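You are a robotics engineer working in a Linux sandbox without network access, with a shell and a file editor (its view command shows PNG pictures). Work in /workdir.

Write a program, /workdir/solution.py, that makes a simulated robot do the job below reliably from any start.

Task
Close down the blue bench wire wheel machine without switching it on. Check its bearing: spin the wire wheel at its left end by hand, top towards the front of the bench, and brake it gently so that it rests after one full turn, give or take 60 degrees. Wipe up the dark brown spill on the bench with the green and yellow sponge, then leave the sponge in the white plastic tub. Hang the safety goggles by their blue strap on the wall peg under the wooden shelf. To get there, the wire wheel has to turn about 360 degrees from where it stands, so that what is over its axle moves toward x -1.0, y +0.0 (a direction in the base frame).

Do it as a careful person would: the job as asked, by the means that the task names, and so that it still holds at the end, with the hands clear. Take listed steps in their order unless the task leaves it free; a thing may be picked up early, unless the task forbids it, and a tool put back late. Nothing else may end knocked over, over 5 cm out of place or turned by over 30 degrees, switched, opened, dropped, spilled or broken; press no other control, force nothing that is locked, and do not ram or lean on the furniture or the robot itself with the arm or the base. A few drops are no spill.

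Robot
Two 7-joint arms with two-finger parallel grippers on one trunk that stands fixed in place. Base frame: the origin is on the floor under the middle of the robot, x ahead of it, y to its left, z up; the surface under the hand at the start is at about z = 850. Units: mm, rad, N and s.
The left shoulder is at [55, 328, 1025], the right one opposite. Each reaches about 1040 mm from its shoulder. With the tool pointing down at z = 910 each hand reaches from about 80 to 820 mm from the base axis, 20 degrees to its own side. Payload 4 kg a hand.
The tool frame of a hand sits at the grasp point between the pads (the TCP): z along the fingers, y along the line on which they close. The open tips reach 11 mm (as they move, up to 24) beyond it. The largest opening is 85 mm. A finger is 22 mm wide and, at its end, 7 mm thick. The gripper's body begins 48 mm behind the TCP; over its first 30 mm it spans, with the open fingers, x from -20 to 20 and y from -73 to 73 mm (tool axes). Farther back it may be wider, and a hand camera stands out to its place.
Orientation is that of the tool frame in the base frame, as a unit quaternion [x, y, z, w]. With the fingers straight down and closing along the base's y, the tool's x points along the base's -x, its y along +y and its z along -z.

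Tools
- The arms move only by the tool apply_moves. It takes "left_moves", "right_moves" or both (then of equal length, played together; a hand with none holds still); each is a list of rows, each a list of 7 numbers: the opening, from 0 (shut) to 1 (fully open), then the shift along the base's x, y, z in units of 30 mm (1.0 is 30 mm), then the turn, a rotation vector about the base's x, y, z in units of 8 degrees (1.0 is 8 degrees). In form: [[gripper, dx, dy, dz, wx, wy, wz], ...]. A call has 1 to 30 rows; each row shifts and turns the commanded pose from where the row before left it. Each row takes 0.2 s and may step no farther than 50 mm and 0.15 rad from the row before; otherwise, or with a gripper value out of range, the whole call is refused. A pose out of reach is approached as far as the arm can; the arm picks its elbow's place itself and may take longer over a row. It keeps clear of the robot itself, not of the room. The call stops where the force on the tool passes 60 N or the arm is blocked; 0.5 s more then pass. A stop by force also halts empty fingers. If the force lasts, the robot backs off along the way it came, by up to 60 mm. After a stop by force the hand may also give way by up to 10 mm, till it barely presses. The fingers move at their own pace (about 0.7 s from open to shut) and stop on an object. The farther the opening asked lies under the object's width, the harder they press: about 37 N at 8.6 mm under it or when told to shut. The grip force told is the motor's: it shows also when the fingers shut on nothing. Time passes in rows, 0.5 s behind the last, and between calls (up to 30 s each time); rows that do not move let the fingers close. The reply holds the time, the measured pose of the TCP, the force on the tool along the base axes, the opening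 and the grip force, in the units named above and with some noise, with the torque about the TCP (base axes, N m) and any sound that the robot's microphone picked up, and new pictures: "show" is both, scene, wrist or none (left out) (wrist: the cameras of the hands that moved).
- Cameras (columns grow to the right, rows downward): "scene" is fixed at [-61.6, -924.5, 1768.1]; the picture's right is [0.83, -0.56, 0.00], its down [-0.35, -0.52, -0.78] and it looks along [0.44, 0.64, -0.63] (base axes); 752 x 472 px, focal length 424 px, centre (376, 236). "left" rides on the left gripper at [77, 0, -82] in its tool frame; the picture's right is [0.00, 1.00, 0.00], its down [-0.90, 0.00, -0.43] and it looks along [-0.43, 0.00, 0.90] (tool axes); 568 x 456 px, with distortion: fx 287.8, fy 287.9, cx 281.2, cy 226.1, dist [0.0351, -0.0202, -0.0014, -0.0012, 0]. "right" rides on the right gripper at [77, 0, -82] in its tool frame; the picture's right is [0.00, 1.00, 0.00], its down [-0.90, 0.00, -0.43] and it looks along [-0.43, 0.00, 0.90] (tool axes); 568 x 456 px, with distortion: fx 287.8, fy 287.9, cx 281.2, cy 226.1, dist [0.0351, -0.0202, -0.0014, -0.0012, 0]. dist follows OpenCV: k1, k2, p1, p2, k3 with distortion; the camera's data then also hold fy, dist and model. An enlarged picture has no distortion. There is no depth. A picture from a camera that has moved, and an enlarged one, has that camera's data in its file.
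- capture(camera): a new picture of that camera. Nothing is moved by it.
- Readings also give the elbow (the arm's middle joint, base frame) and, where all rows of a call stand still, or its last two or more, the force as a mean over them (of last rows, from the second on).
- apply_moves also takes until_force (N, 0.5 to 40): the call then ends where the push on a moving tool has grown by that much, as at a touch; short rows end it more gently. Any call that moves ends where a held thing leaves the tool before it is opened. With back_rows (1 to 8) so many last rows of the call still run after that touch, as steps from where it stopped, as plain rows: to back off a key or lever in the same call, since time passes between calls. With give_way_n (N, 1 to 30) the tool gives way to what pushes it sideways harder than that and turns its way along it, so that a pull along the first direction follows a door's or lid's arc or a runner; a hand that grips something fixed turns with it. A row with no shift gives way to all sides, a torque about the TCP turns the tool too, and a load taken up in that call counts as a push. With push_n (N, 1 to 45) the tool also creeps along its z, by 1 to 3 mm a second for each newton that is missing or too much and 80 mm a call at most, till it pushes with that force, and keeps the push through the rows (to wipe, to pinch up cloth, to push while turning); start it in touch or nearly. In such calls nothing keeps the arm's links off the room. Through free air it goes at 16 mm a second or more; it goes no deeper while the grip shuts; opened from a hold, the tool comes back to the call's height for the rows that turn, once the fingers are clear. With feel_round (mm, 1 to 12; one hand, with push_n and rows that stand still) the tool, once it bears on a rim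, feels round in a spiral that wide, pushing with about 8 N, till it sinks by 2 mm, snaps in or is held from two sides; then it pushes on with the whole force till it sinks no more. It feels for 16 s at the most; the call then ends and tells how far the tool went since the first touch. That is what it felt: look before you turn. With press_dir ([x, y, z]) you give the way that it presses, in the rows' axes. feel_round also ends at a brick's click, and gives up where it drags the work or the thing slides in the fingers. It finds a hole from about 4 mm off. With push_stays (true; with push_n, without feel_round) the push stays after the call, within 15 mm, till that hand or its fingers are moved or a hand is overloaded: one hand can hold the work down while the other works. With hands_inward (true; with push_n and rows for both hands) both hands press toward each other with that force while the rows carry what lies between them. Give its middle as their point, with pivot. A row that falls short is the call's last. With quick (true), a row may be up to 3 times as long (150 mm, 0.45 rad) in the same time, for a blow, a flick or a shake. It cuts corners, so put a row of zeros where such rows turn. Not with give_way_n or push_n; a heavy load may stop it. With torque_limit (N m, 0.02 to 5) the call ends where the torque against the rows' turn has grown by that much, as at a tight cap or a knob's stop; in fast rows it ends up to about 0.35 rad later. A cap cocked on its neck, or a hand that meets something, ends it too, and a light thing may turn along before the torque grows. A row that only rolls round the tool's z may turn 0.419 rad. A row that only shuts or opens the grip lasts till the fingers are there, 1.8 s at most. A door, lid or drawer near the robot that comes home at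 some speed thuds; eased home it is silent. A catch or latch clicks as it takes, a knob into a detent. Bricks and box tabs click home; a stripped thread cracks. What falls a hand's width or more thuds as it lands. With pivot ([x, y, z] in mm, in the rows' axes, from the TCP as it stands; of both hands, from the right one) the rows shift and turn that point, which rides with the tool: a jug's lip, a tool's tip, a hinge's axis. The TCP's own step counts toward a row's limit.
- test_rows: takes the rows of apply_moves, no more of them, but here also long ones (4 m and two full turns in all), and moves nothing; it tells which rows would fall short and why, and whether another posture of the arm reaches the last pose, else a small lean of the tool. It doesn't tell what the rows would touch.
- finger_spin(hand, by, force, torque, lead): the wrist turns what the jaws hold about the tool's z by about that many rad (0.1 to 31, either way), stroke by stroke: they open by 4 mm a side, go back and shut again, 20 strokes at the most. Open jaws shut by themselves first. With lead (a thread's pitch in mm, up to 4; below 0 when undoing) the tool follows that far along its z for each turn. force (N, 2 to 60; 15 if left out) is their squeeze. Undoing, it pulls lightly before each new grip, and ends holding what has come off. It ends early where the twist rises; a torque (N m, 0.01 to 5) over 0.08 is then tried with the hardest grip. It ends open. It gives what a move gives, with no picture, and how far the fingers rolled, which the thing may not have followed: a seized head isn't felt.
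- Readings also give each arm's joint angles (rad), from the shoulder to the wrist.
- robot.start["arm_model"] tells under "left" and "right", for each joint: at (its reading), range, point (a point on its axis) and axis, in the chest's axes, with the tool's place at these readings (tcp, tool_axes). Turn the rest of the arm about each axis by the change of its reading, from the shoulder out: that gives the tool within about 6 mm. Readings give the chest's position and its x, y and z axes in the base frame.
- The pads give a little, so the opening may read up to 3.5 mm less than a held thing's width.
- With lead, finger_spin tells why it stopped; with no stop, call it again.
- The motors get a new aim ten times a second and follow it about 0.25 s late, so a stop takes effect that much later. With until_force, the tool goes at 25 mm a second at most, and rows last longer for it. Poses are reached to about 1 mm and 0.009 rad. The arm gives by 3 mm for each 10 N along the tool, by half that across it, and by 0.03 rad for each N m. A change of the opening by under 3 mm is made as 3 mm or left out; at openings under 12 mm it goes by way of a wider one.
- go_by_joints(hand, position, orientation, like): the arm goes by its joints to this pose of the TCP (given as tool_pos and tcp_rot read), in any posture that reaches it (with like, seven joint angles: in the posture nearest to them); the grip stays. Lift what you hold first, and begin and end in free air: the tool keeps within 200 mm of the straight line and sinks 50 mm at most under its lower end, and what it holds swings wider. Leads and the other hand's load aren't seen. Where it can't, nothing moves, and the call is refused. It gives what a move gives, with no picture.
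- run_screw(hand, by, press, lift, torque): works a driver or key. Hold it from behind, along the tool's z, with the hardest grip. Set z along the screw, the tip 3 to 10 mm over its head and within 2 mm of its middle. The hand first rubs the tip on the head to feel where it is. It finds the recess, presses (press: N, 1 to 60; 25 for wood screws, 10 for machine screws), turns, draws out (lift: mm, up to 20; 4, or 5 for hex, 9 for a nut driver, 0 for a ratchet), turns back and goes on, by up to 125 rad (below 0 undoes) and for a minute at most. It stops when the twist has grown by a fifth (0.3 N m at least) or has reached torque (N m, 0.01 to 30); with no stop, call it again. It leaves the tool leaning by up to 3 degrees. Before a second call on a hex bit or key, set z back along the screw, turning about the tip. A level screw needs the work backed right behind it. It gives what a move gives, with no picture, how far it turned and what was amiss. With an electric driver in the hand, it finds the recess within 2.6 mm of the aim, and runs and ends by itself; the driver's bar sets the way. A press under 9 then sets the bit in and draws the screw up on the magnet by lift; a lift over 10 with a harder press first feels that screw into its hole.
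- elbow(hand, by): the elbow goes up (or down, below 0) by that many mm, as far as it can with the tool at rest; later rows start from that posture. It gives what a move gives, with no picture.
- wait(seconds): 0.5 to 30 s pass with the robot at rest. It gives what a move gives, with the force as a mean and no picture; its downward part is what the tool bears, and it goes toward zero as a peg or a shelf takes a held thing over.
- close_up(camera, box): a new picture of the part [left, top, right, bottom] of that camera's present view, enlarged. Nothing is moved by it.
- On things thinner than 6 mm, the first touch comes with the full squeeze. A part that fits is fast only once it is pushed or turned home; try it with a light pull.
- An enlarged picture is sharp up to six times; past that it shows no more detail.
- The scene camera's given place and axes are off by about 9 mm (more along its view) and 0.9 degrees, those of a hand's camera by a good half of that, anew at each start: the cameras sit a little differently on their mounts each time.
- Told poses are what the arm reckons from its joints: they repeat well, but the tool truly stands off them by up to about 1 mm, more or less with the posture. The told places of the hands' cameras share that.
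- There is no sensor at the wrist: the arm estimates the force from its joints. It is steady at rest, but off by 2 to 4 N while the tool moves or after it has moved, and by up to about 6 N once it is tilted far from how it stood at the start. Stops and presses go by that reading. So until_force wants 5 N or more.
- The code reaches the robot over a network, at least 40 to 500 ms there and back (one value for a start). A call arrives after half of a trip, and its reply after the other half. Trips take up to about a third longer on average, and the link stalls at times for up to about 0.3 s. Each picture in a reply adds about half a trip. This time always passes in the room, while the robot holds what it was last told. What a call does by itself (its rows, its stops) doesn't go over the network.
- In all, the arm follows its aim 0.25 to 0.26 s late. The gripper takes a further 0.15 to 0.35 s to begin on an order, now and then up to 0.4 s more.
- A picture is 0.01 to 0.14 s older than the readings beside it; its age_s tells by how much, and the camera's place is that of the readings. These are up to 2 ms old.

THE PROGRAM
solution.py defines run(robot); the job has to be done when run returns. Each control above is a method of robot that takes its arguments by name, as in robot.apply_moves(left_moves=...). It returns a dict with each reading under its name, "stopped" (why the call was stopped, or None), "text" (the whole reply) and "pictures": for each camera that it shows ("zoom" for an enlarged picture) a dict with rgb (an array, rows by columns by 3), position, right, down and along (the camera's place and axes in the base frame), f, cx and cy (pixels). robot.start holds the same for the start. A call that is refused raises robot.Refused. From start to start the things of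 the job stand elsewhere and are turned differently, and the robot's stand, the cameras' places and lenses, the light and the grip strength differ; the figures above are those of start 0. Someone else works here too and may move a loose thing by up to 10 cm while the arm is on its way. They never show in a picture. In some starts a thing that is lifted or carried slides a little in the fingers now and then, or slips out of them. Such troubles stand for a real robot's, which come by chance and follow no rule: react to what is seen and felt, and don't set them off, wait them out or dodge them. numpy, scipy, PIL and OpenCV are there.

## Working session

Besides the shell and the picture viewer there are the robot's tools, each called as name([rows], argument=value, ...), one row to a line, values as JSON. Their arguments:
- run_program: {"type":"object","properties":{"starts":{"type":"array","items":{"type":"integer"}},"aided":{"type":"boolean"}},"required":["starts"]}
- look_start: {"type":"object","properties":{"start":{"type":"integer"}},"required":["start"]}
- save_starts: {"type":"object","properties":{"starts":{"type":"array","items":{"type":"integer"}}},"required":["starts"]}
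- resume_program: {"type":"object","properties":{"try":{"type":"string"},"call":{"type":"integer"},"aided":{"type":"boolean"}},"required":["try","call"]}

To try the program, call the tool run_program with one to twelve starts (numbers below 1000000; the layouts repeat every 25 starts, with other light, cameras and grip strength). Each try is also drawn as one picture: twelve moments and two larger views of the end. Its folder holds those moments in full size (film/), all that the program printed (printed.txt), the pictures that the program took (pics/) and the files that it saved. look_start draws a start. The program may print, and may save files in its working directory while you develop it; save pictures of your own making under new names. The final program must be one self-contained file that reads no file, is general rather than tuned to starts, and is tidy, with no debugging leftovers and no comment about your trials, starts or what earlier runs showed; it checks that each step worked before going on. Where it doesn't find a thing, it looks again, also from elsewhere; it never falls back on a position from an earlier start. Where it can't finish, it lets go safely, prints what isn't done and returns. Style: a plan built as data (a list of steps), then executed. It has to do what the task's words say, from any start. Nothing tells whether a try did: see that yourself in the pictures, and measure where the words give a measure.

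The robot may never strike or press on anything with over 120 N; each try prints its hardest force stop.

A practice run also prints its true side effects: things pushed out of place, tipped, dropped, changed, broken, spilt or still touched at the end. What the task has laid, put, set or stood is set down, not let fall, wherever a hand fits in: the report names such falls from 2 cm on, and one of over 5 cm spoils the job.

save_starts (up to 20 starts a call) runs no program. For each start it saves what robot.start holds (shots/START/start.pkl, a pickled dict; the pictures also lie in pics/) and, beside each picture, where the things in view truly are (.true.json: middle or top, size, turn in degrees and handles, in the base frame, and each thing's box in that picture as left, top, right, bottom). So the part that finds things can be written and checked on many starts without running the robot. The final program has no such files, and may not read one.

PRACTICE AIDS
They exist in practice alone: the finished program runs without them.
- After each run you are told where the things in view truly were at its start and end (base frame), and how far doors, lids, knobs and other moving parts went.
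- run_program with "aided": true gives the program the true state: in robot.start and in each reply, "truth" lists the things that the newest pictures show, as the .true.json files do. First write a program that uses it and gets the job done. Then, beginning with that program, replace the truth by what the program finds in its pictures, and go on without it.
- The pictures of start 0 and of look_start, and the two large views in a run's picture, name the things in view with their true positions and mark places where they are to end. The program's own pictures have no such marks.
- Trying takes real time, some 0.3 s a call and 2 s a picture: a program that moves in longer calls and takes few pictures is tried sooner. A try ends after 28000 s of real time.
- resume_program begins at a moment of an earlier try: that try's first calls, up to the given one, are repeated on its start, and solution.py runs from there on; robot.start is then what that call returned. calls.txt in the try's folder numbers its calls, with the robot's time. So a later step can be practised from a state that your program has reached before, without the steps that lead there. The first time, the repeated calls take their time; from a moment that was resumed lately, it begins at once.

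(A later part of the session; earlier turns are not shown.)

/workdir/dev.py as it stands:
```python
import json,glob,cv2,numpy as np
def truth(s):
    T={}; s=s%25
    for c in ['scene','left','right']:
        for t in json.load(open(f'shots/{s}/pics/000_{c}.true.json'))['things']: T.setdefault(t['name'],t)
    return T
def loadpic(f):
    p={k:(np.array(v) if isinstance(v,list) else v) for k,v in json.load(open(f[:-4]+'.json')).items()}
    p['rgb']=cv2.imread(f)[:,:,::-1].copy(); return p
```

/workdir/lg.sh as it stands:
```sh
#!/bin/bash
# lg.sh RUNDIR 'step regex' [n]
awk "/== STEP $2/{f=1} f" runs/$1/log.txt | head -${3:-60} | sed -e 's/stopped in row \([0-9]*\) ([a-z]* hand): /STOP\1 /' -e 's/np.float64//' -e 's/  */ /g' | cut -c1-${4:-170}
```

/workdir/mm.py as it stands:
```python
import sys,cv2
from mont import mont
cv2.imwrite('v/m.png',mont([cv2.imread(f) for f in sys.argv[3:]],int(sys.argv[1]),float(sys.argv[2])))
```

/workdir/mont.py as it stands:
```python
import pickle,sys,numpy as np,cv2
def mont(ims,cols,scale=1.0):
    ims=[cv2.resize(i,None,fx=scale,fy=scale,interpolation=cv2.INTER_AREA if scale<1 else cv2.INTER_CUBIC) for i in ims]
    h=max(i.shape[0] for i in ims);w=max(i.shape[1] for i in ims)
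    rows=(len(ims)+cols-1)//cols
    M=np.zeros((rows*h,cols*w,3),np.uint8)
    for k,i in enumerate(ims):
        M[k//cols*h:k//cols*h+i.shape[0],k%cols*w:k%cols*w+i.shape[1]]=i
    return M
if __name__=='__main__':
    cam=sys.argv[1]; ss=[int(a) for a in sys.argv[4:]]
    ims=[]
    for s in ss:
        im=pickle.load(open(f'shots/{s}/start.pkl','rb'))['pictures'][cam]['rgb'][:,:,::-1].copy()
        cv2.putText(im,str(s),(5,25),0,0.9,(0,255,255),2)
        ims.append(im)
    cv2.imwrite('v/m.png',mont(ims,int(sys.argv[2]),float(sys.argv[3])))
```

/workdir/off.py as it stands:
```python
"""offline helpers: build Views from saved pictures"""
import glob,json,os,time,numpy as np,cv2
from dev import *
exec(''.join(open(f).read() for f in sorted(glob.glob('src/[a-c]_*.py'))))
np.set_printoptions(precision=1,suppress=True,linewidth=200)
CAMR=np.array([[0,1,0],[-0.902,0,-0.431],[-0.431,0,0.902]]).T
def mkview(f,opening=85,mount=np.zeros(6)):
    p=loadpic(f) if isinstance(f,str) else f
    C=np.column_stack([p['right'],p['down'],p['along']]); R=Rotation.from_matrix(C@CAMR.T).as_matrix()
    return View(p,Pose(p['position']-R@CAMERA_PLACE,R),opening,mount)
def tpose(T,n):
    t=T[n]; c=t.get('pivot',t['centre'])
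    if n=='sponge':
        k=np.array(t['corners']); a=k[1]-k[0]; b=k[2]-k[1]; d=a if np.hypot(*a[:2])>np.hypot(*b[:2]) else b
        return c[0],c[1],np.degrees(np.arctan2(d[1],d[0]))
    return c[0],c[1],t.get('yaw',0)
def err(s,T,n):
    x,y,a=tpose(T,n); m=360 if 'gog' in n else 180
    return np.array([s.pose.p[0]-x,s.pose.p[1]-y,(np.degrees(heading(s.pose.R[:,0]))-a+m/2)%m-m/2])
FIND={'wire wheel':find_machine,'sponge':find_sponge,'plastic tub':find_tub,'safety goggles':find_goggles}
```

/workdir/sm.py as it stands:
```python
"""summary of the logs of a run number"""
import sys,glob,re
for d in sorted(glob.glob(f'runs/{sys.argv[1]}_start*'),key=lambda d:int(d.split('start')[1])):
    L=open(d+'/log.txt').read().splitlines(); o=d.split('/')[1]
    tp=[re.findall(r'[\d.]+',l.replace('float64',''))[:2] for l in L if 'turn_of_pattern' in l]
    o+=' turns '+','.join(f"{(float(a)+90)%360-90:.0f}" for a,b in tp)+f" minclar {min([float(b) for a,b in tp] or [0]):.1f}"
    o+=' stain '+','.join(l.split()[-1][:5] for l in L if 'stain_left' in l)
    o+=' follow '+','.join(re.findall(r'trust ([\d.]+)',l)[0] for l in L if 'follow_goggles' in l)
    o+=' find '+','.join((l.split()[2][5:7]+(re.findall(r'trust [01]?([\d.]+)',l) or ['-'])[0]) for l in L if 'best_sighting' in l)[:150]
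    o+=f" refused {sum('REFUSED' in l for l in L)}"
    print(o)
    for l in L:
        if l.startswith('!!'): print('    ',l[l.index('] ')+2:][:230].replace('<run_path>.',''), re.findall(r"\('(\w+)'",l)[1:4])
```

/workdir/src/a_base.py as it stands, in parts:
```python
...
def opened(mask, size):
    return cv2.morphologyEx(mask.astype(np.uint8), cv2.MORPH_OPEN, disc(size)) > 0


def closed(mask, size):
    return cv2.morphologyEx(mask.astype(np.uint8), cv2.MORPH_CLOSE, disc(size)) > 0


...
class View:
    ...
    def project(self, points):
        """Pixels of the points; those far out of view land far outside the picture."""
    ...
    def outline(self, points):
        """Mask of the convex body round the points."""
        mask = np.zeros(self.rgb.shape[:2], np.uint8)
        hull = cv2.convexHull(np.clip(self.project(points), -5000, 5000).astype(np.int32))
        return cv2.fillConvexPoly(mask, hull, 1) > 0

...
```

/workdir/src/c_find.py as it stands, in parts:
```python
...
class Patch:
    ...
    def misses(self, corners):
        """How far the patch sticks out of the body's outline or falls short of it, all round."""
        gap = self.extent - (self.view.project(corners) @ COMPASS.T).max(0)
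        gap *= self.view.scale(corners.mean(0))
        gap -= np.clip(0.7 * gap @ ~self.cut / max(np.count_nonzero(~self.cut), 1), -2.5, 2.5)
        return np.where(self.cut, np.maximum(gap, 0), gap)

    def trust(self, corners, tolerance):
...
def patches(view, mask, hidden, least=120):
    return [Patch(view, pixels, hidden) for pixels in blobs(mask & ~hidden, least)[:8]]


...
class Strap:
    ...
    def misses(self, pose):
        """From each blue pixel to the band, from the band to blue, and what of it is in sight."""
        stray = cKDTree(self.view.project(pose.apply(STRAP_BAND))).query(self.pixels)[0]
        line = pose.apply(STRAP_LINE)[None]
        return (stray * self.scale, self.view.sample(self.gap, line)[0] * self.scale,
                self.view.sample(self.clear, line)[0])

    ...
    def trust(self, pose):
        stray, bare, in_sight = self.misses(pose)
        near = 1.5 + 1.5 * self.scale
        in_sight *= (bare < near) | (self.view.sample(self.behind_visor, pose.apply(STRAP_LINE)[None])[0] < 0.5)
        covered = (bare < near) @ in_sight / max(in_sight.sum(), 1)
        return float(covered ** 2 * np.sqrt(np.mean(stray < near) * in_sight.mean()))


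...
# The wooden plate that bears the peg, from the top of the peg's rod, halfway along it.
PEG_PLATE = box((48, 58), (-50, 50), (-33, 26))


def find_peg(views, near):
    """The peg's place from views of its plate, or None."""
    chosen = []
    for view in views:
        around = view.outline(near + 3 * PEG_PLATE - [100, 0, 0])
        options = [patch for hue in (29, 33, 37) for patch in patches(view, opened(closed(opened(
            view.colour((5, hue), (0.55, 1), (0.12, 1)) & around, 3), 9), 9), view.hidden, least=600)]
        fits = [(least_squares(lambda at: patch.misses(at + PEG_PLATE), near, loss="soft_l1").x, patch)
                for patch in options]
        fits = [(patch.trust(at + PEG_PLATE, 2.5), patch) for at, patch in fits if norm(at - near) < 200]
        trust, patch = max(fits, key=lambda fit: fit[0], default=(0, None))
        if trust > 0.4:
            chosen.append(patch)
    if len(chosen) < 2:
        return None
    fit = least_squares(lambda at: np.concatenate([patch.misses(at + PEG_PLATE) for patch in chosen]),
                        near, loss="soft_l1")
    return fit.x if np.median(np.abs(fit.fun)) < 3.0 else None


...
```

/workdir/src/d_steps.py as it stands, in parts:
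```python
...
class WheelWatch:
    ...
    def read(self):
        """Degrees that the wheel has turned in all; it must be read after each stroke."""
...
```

View /workdir/v/m.png

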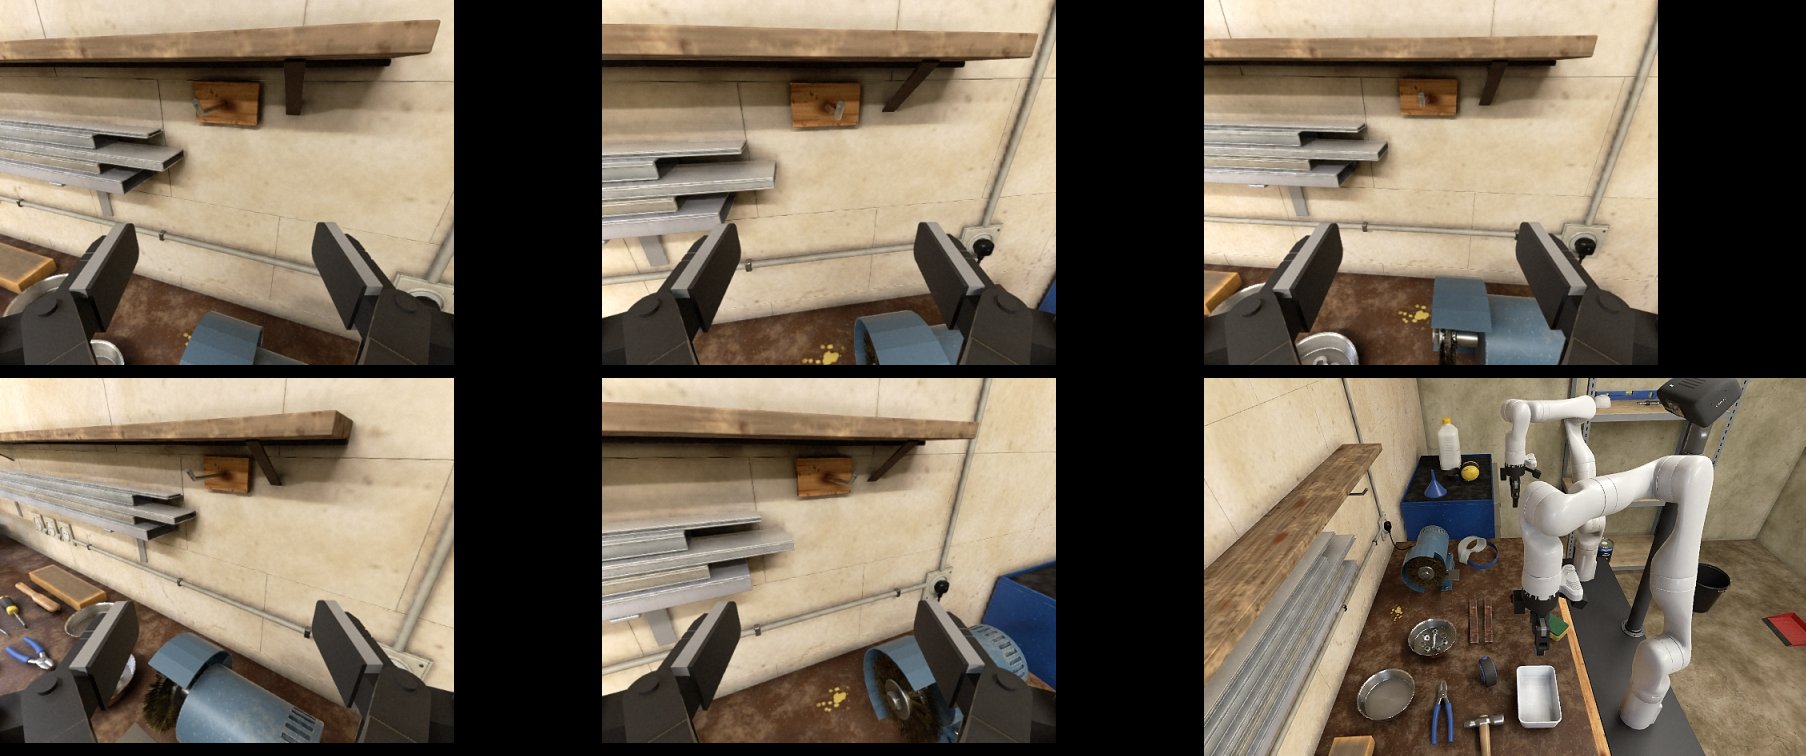

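```bash
cd /workdir && cat > t12.py <<'E'
from off import *
from mont import mont
import sys
m=np.array([-0.8,3,4.5,*np.radians([-0.2,0.5,0.3])])
out=[]
for n in (165,169,171):
    v=mkview(f'runs/013_start101/pics/{n}_right.png',85,m)
    c=v.project(np.array([860+50,-50,1304.])).astype(int)
    sl=np.s_[c[1]-50:c[1]+50,c[0]-70:c[0]+70]
    h,s,val=v._hsv
    im=v.rgb[...,::-1].copy()
    for p in v.project(np.array([860,-50,1304.])+PEG_PLATE): cv2.circle(im,tuple(p.astype(int).tolist()),1,(0,255,0),-1)
    out.append(im[sl])
    for a in (np.clip((h-10)*8,0,255),s*255,val*255):
        out.append(cv2.applyColorMap(a.astype(np.uint8),cv2.COLORMAP_JET)[sl])
cv2.imwrite('v/m.png',mont(out,4,3))
E
python t12.py
```

```text
(no output)
```

View /workdir/v/m.png

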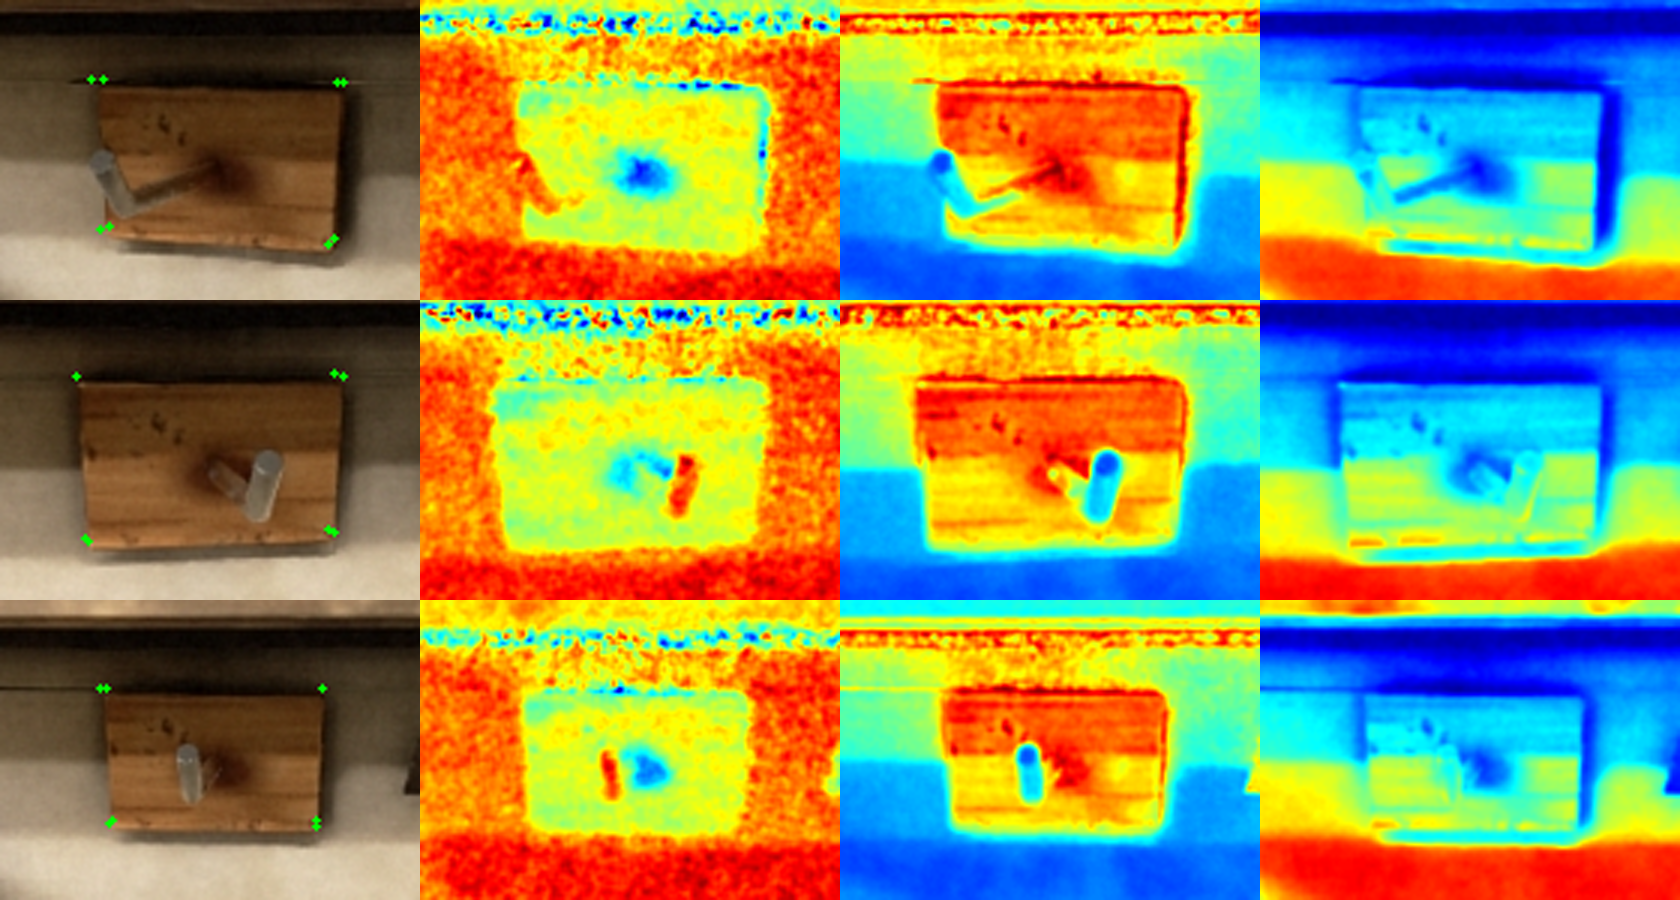

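```bash
cd /workdir && sed -i "s/re.findall(r'\[\\\\d.\]+',l.replace('float64',''))/re.findall(r'\\\\d[\\\\d.]*',l.replace('float64',''))/" sm.py && python sm.py 013
cat >> off.py <<'E'
import re
def mounts(d):
    L=[l for l in open(d+'/log.txt') if 'find_mount' in l]
    o=[]
    for l in L[-2:]:
        n=np.array(re.findall(r'-?\d+\.?\d*',l),float); o.append(np.r_[n[:3],np.radians(n[3:])])
    return dict(right=o[0],left=o[1])
def startno(d): return int(d.split('start')[1])
E
cat > t13.py <<'E'
from off import *
from mont import mont
import sys
out=[]
for d in sorted(glob.glob('runs/01[23]_start*')):
    T=truth(startno(d)%25); w=T['wire wheel']; H=np.array(w.get('pivot',w['centre'])); P=H+[160,50,324]
    m=mounts(d)['right']; k=0
    for f in sorted(glob.glob(d+'/pics/*_right.png')):
        j=json.load(open(f[:-3]+'json'))
        if abs(j['position'][2]-1349)<8 and j['along'][0]>0.6 and k<1:
            k+=1
            v=mkview(f,85,m)
            c=v.project(P+50*X).astype(int)
            sl=np.s_[c[1]-60:c[1]+50,c[0]-70:c[0]+70]
            r,g,b=cv2.split(cv2.GaussianBlur(v.rgb.astype(np.float32),(0,0),0.8))
            around=v.outline(P+3*PEG_PLATE-[100,0,0])
            kk=np.median((r/(g+1))[around])
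            e=r-kk*g
            print(d,H,kk,np.percentile(e[around],[50,80,90,95,99]))
            out+= [v.rgb[...,::-1][sl],cv2.applyColorMap(np.clip(e*6+30,0,255).astype(np.uint8),cv2.COLORMAP_JET)[sl]]
cv2.imwrite('v/m.png',mont(out,4,2.5))
E
python t13.py
```

```text
013_start101 turns 46,42,43,43,45,43,46,32,19,0 minclar 5.3 stain 0.0 follow  find ma.79,sp.97,sp.93,tu.93,go.90,sp.93,tu.51,sp.92,tu.93 refused 0
     Trouble: the peg is nowhere to be seen ['hang_goggles', 'locate_peg']
     Trouble: the peg is nowhere to be seen ['hang_goggles', 'locate_peg']
     Trouble: the peg is nowhere to be seen ['hang_goggles', 'locate_peg']
     Trouble: the peg is nowhere to be seen ['hang_goggles', 'locate_peg']
     Trouble: the peg is nowhere to be seen ['hang_goggles', 'locate_peg']
013_start103 turns 41,38,40,39,37,42,32,43,32,16,0 minclar 6.1 stain 0.0 follow 0.53,0.57,0.62,0.93 find ma.82,sp.99,sp.95,tu.90,go.70,sp.95,go.99 refused 1
     Trouble: the tub is out of reach ['stow_sponge', 'needs']
     Trouble: the tub is out of reach ['stow_sponge', 'needs']
     Trouble: the tub is out of reach ['stow_sponge', 'needs']
     Trouble: the tub is out of reach ['stow_sponge', 'needs']
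     Trouble: the tub is out of reach ['stow_sponge', 'needs']
013_start110 turns 64,60,64,60,32,33,32,16,0 minclar 5.0 stain 0.0 follow 0.55,0.57,0.61,0.97 find ma.89,sp.97,sp.96,tu.94,go.99,sp.93,tu-,tu.59,tu-,tu.60,tu-,tu.54,tu-,tu.53,tu-,tu.67,tu-,tu.49,tu-,tu-,tu.92,tu-,tu.66,tu-,tu.67,tu-,tu.57,tu-,tu.55, refused 0
     Trouble: the tub is not where it was seen ['stow_sponge', 'home_in']
     Trouble: the tub is not where it was seen ['stow_sponge', 'home_in']
     Trouble: the tub is not where it was seen ['stow_sponge', 'home_in']
     Trouble: the tub is not where it was seen ['stow_sponge', 'home_in']
     Trouble: the tub is not where it was seen ['stow_sponge', 'home_in']
013_start112 turns 69,65,58,69,62,33,0 minclar 4.5 stain 0.0 follow 0.18,0.57,0.56,1.00 find ma.91,sp.56,sp.94,tu.94,go.95,sp.94,tu.51,sp.91,tu.94,go.77,go.80,go.76 refused 1
     Trouble: the strap is not seen in the fingers ['hang_goggles', 'take_goggles', 'look_at_grip']
013_start117 turns 38,40,42,42,41,39,32,40,34,0 minclar 5.8 stain 0.0 follow 0.55,0.52,0.55,0.96 find ma.66,sp.98,sp.96,tu.90,go.71,sp.96,tu.42,sp.92,tu-,go.41,go.54 refused 1
013_start121 turns 39,58,52,60,55,58,34,0 minclar 3.3 stain 0.0 follow 0.58,0.63,0.65,1.00 find ma.94,sp.00,sp.94,tu.93,go.88,sp.94,tu.52,sp.92,tu.95,go.64 refused 0
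runs/012_start0 [ 700. -350.  980.] 1.2550083 [ 1.3  6.3 14.5 23.6 27.3]
runs/013_start101 [ 700. -100.  980.] 1.2202413 [ 1.2  6.5 13.8 23.6 28.2]
runs/013_start103 [ 700. -150.  980.] 1.2160196 [ 1.2  5.4 13.  22.4 26.3]
runs/013_start110 [ 750. -300.  980.] 1.2217913 [ 1.2  5.3 13.6 24.3 28.7]
runs/013_start112 [ 850. -100.  980.] 1.1841037 [ 1.2  5.5 13.2 22.5 26.3]
runs/013_start117 [ 650. -200.  980.] 1.2902247 [ 1.3  6.4 13.9 22.5 25.8]
runs/013_start121 [ 850. -200.  980.] 1.2433833 [ 1.2  6.3 14.9 23.3 26.7]
```

View /workdir/v/m.png

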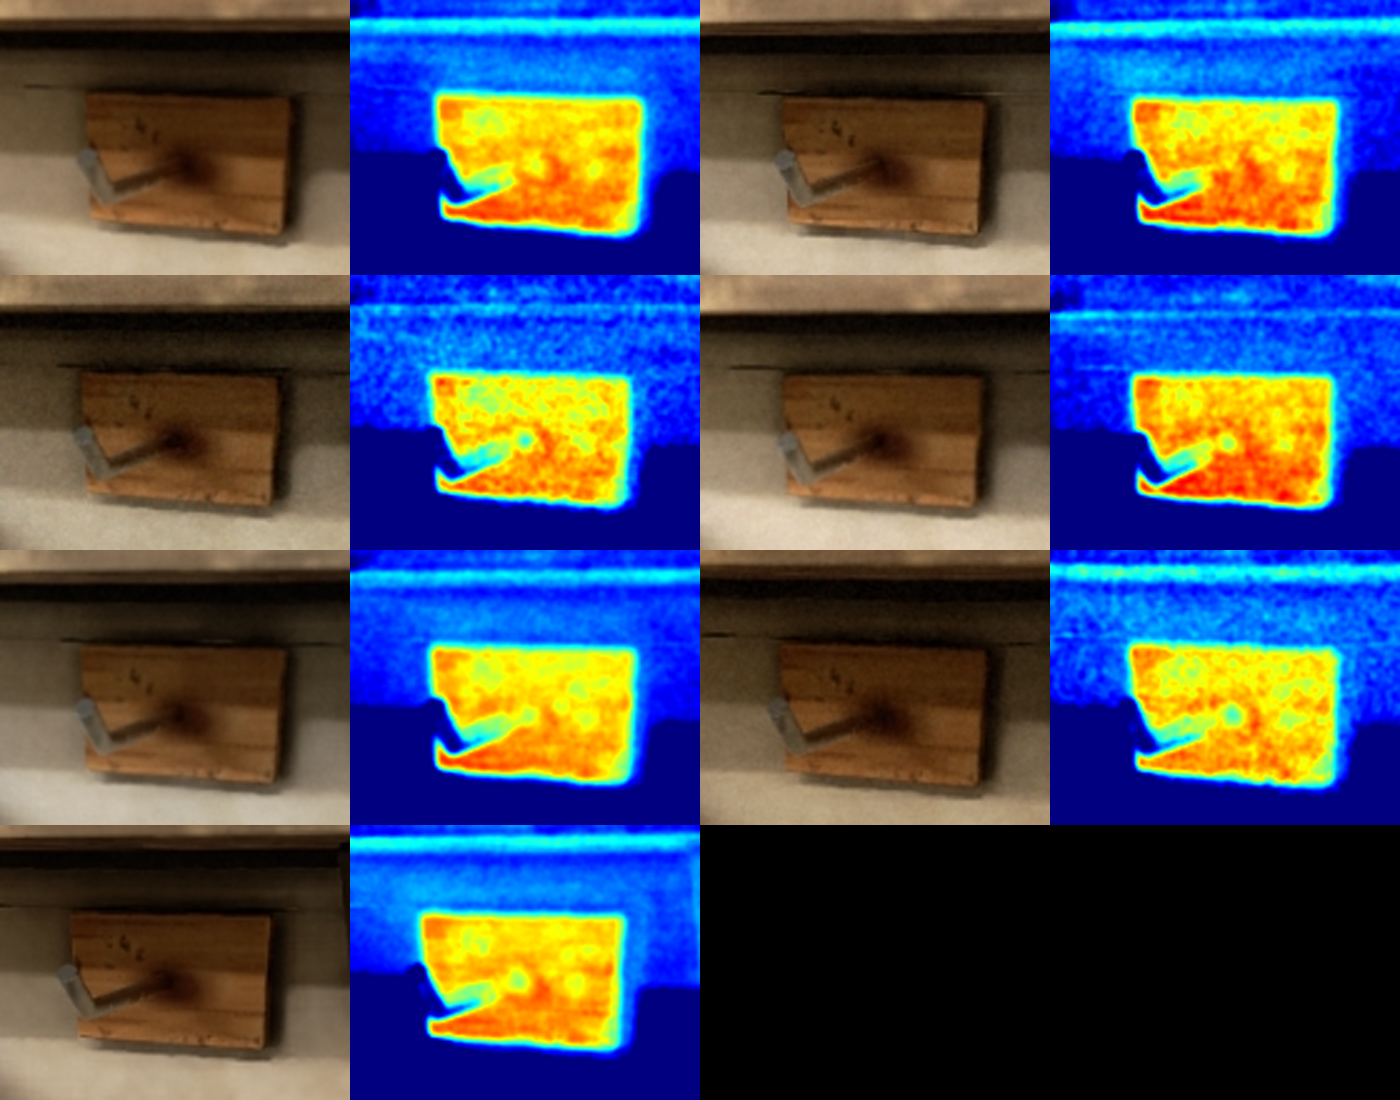

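```bash
cd /workdir && python - <<'E'
s=open('src/c_find.py').read()
old=s[s.index("def find_peg(views, near):"):s.index("        fits = [(least_squares(lambda at: patch.misses(at + PEG_PLATE)")]
new='''def reddish_patches(view, around):
    """The patches in this part of the view that are redder than most of it."""
    red, green, _ = cv2.split(cv2.GaussianBlur(view.rgb.astype(np.float32) + 1, (0, 0), 0.8))
    redness = (red - green * np.median((red / green)[around])) * around
    masks = (redness > part * np.percentile(redness[around], 97) for part in (0.55, 0.68))
    return [patch for mask in masks
            for patch in patches(view, opened(closed(opened(mask, 3), 9), 5), view.hidden, least=600)]


def find_peg(views, near):
    """The peg's place from views of its plate, or None."""
    chosen = []
    for view in views:
        options = reddish_patches(view, view.outline(near + 3 * PEG_PLATE - [100, 0, 0]))
'''
s=s.replace(old,new); open('src/c_find.py','w').write(s)
E
cat > t13.py <<'E'
from off import *
import sys
for d in sorted(glob.glob('runs/01[2-9]_start*')):
    T=truth(startno(d)%25); w=T['wire wheel']; H=np.array(w.get('pivot',w['centre'])); P=H+[160,50,324]
    m=mounts(d)['right']; V=[]
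    for f in sorted(glob.glob(d+'/pics/*_right.png')):
        j=json.load(open(f[:-3]+'json'))
        if abs(j['position'][2]-1349)<8 and j['along'][0]>0.6 and len(V)<2: V.append(mkview(f,85,m))
    if len(V)<2: continue
    r=find_peg(V,P+[5,-8,4])
    tr=[[round(p.trust(r+PEG_PLATE,2.5),2) for p in reddish_patches(v,v.outline(P+3*PEG_PLATE-[100,0,0]))] for v in V]
    old=re.findall(r'peg \[(.*)\]',open(d+'/log.txt').read())
    print(d,r-P,tr,np.array(old[-1].split(),float)-P if old else None)
E
python t13.py
```

```text
runs/012_start0 [ 1.  -2.8 -1.1] [[0.88, 0.86], [0.86, 0.85]] [ 2.9 -3.2 -0.4]
runs/013_start101 [ 3.8 -0.  -2.6] [[0.89, 0.84], [0.91, 0.87]] None
runs/013_start103 [ 0.9  1.2 -1.6] [[0.84, 0.82], [0.88, 0.86]] [-3.5  2.3  6.7]
runs/013_start110 [ 8.4  2.4 -3.9] [[0.91, 0.65], [0.87, 0.88]] [3.7 1.1 3.6]
runs/013_start112 [ 2.   0.2 -2.4] [[0.9, 0.84], [0.86, 0.86]] [3.8 0.3 3.6]
runs/013_start117 [ 3.6  0.9 -1.7] [[0.85, 0.83], [0.87, 0.84]] [ 5.   1.4 -0.9]
runs/013_start121 [-0.4  5.   1.2] [[0.91, 0.83], [0.87, 0.87]] [-2.9  4.8  2.3]
```

```bash
cd /workdir && sed -i 's/PEG_PLATE = box((48, 58), (-50, 50), (-33, 26))/PEG_PLATE = box((49, 59), (-50, 50), (-34.5, 24.5))/' src/c_find.py; ./lg.sh 013_start117 hang 70 190; ls runs/013_start117/pics | tail -22 | grep png; ls runs/013_start117/film
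```

```text
== STEP hang the goggles on the peg
 135 t239 go r [ 379.6 -420.9 1240.2] F [ 1.8 0.5 -1.4] w 85.2 g 0.1 q [ 0.1 -0.4 0.2 1.7 0.2 1.2 -0.1] 
 136 t242 go r [ 448.9 -361.4 1251.3] F [ 1.9 -0.7 -1.6] w 85.2 g 0.1 q [ 0.2 -0.5 0.1 2. 0.3 0.6 -0.2] 
 137 t245 go r [ 518.8 -302.5 1261.3] F [ 1.7 0.2 -2.2] w 85.2 g 0.1 q [ 0.1 -0.4 0.1 2.2 0.4 -0. -0.3] 
 138 t247 go r [ 587.8 -242.6 1272.2] F [ 2.3 0.4 -2.8] w 85.2 g 0.1 q [-0. -0.1 0. 2.2 0.6 -0.7 -0.5] 
 139 capture {'camera': 'right'}
# find_peg None
 140 t251 go r [ 589.5 -176.9 1271.6] F [ 2.1 -0.8 -3.9] w 85.2 g 0.1 q [ 0.2 0. -0.2 2.3 -0.3 -0.9 0.2] 
 141 t255 go r [ 591.6 -111.4 1271.2] F [ 1.3 -0.7 -2.4] w 85.2 g 0.0 q [ 0.8 0.2 -0.1 1.9 -1.2 -1.1 0.9] 
 142 capture {'camera': 'right'}
# find_peg [ 815. -148.6 1303.1]
 143 t256 ap r [ 591.6 -111.7 1271.5] F [ 1.3 -0.9 -2.6] w 32.0 g 0.0 q [ 0.8 0.2 -0.1 1.9 -1.2 -1.1 0.9] 
 144 t260 go r [ 580.6 -221.2 1236.5] F [ 2.2 -0.4 -3.3] w 32.0 g 0.1 q [ 0.4 -0.1 -0. 2.1 -0.9 -0.4 1. ] 
 145 t262 go r [ 568.8 -331.2 1200.7] F [ 1.3 0. -1.3] w 32.0 g 0.0 q [-0.1 -0.1 -0. 2. -0.6 0.3 1. ] 
 146 t265 go r [ 557.8 -440.2 1165.2] F [ 1.2 0.5 -1. ] w 32.0 g 0.1 q [-0.4 0.1 -0. 1.5 -0.3 1. 1.1] 
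 147 t268 go r [ 546.7 -549.9 1129.9] F [ 1.5 -0.4 -0.3] w 32.0 g 0.0 q [-0.4 0.6 0. 0.8 -0. 1.8 1.2] 
 148 t270 ap r [ 590.9 -569. 978.4] F [ 1. 0.2 -0.1] w 32.0 g 0.1 q [-0.4 0.7 0. 1.1 -0. 1.4 1.2] 
 149 capture {'camera': 'right'}
# best_sighting find_goggles [ 543.3 -498.3 850. ] yaw -107 trust 0.41 None
 150 t271 ap r [ 578.3 -575.5 976.9] F [2.2 0.1 0. ] w 32.0 g 0.0 q [-0.4 0.7 0.1 1.1 -0. 1.4 1. ] 
 151 capture {'camera': 'right'}
# best_sighting find_goggles [ 543. -498.2 850. ] yaw -105 trust 0.54 None
 152 t273 ap r [ 581.4 -575.7 976.9] F [ 1.8 0.3 -0.2] w 32.0 g 0.1 q [-0.4 0.7 0.1 1.1 -0. 1.4 1.1] 
 153 t278 ap r [ 581.5 -575.2 876.7] F [ 1.5 0.9 -0.6] w 32.0 g 0.0 q [-0.4 0.8 0. 1.3 -0. 1.1 1.1] {'until_force': 6.0} 
 154 t279 ap r [ 581.6 -574.9 877.8] F [ 1.5 1.4 -0.7] w 5.3 g 20.2 q [-0.4 0.8 0. 1.3 -0. 1.1 1. ] 
 155 t280 ap r [ 563.8 -600.4 977.3] F [ 2.5 0.8 -2. ] w 5.3 g 19.7 q [-0.5 0.7 0. 1.1 -0. 1.4 1.1] 
 156 capture {'camera': 'right'}
# follow_goggles [ 529.9 -531.6 935.7] yaw -100 trust 0.55 None
# in hand back [ 61.3 -28. 8.9] turned [-14.7 10.7 -4.7] moved [ 0.6 -0.3 -8.9]
 157 t284 ap r [ 393.6 -509.4 1270. ] F [ 1. 0.1 -2.9] w 5.3 g 20.2 q [-0.5 0.2 -0. 0.8 0. 2.1 1.1] 
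 158 t286 go r [ 441.2 -433.7 1277.8] F [ 0.1 -0.3 -2.3] w 5.3 g 20.1 q [-0.6 -0.2 -0. 1.5 -0.4 1.3 1.2] 
 159 t290 go r [ 487.8 -358.5 1285.7] F [ 1.2 -1.5 -3.1] w 5.3 g 20.1 q [-0.3 -0.4 -0. 2. -0.7 0.5 1.4] 
 160 t293 go r [ 535.3 -283. 1293.4] F [ 1.3 -0.7 -3.8] w 5.3 g 19.8 q [ 0.2 -0.3 -0. 2.2 -1. -0.2 1.6] 
 161 t296 go r [ 582.1 -207.1 1301.4] F [ 3.8 -0.7 -3.2] w 5.3 g 19.7 q [ 0.6 0. -0.1 1.9 -1.4 -1. 1.7] 
 162 capture {'camera': 'right'}
# follow_goggles [ 644.3 -155.5 1267.6] yaw -107 trust 0.52 None
# in hand back [ 60.6 -29.8 5.7] turned [-6.1 6.8 -2.6] moved [-0.7 -1.8 -3.1]
 163 t298 ap r [ 681.6 -209.2 1301.7] F [ 1. -0.5 -3.1] w 5.3 g 19.9 q [ 0.6 0.2 0.1 1.7 -1.4 -0.8 1.7] 
 164 capture {'camera': 'right'}
# follow_goggles [ 742.8 -153. 1268.1] yaw -104 trust 0.55 None
# in hand back [ 60.7 -30.6 7. ] turned [ 2.6 0.5 -0.2] moved [ 0.1 -0.8 1.2]
 165 t299 ap r [ 691.1 -211.2 1302.5] F [ 2. -1.1 -3.1] w 5.3 g 20.2 q [ 0.5 0.1 0.1 1.8 -1.1 -0.6 1.6] 
 166 t304 ap r [ 792.6 -213.4 1303.9] F [ 2.2 -3.7 -1.5] w 5.3 g 20.2 q [ 0.4 0.4 0.1 1.5 -1.1 -0.4 1.6] {'until_force': 6.0} 
 167 t306 ap r [ 792.5 -219.4 1295.2] F [ 1.4 -2.7 -1.2] w 5.3 g 20.0 q [ 0.4 0.4 0.1 1.5 -1.1 -0.5 1.5] {'until_force': 5.0} STOP7 the force on the tool changed by as much as was asked; the
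 168 t308 ap r [ 792.4 -219.3 1295.1] F [ 2.2 -0.2 -2.9] w 21.9 g 0.3 q [ 0.4 0.4 0.1 1.5 -1.1 -0.4 1.5] 
 169 t310 ap r [ 643.4 -202.9 1304.6] F [ 2.2 -0.4 -3. ] w 21.9 g 0.1 q [ 0.6 0.1 0.1 1.9 -1.2 -0.7 1.6] 
 170 t311 ap r [ 643.9 -203.1 1304.8] F [ 2.7 0. -3.2] w 85.2 g 0.0 q [ 0.6 0.1 0.1 1.9 -1.2 -0.7 1.6] 
REFUSED go_by_joints it found no way there; nothing moved {'position': array([ 628. , -194.7, 1293.6]), 'like': array([ 0.4, 0.2, -0.1, 2.1, -0.6, -1.1, 0.2])}
 171 t314 ap r [ 627.9 -193.5 1292.9] F [ 2. -0.2 -3.8] w 85.2 g 0.1 q [ 0.3 0.2 -0.2 2.1 -0.6 -1.1 0.2] 
 172 t321 go r [ 612.8 -186.9 1282.5] F [ 2.4 0. -4.8] w 85.2 g 0.0 q [-2.3 -0.4 -2.3 2.3 0.1 -1.4 1.4] 
 173 t328 go r [ 596.6 -178. 1271.2] F [ 3.1 -0.3 -3.5] w 85.2 g 0.1 q [-1.4 -0.5 -1.3 2.1 0.4 -0.6 -0.9] 
 174 capture {'camera': 'right'}
# follow_goggles [ 788.1 -174.9 1239.5] yaw -117 trust 0.96 None
 175 t331 go r [ 525.2 -253.7 1260.8] F [ 1.9 -0.2 -3. ] w 85.2 g 0.0 q [-1. -0.6 -1. 2.1 0.3 0. -0.7] 
 176 t334 go r [ 453.6 -328.6 1250.1] F [ 1.9 -0.4 -1.3] w 85.2 g 0.0 q [-0.7 -0.5 -0.6 1.9 0.2 0.6 -0.4] 
 177 t337 go r [ 382.1 -404.4 1240.2] F [ 3.1 -0.7 -1.3] w 85.2 g 0.0 q [-0.5 -0.3 -0.3 1.7 0.1 1.3 -0.2] 
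 178 t339 go r [ 310. -480.1 1229.8] F [ 2.2 0.8 -0.3] w 85.2 g 0.0 q [-0.6 -0. -0. 1.3 0. 1.9 0. ] 
== END True turn 348.5 peg [ 815. -148.6 1303.1]
145_right.png
149_right.png
157_right.png
167_right.png
170_right.png
178_right.png
180_right.png
186_right.png
193_right.png
195_right.png
208_right.png
00_0s.png
01_24s.png
02_48s.png
03_75s.png
04_91s.png
05_112s.png
06_141s.png
07_169s.png
08_207s.png
09_245s.png
10_293s.png
11_339s.png
```

```bash
cd /workdir && python mm.py 4 0.85 runs/013_start117/pics/{170,178,180,186,193,195,208}_right.png runs/013_start121/pics/$(ls runs/013_start121/pics | grep right.png | tail -1)
```

```text
(no output)
```

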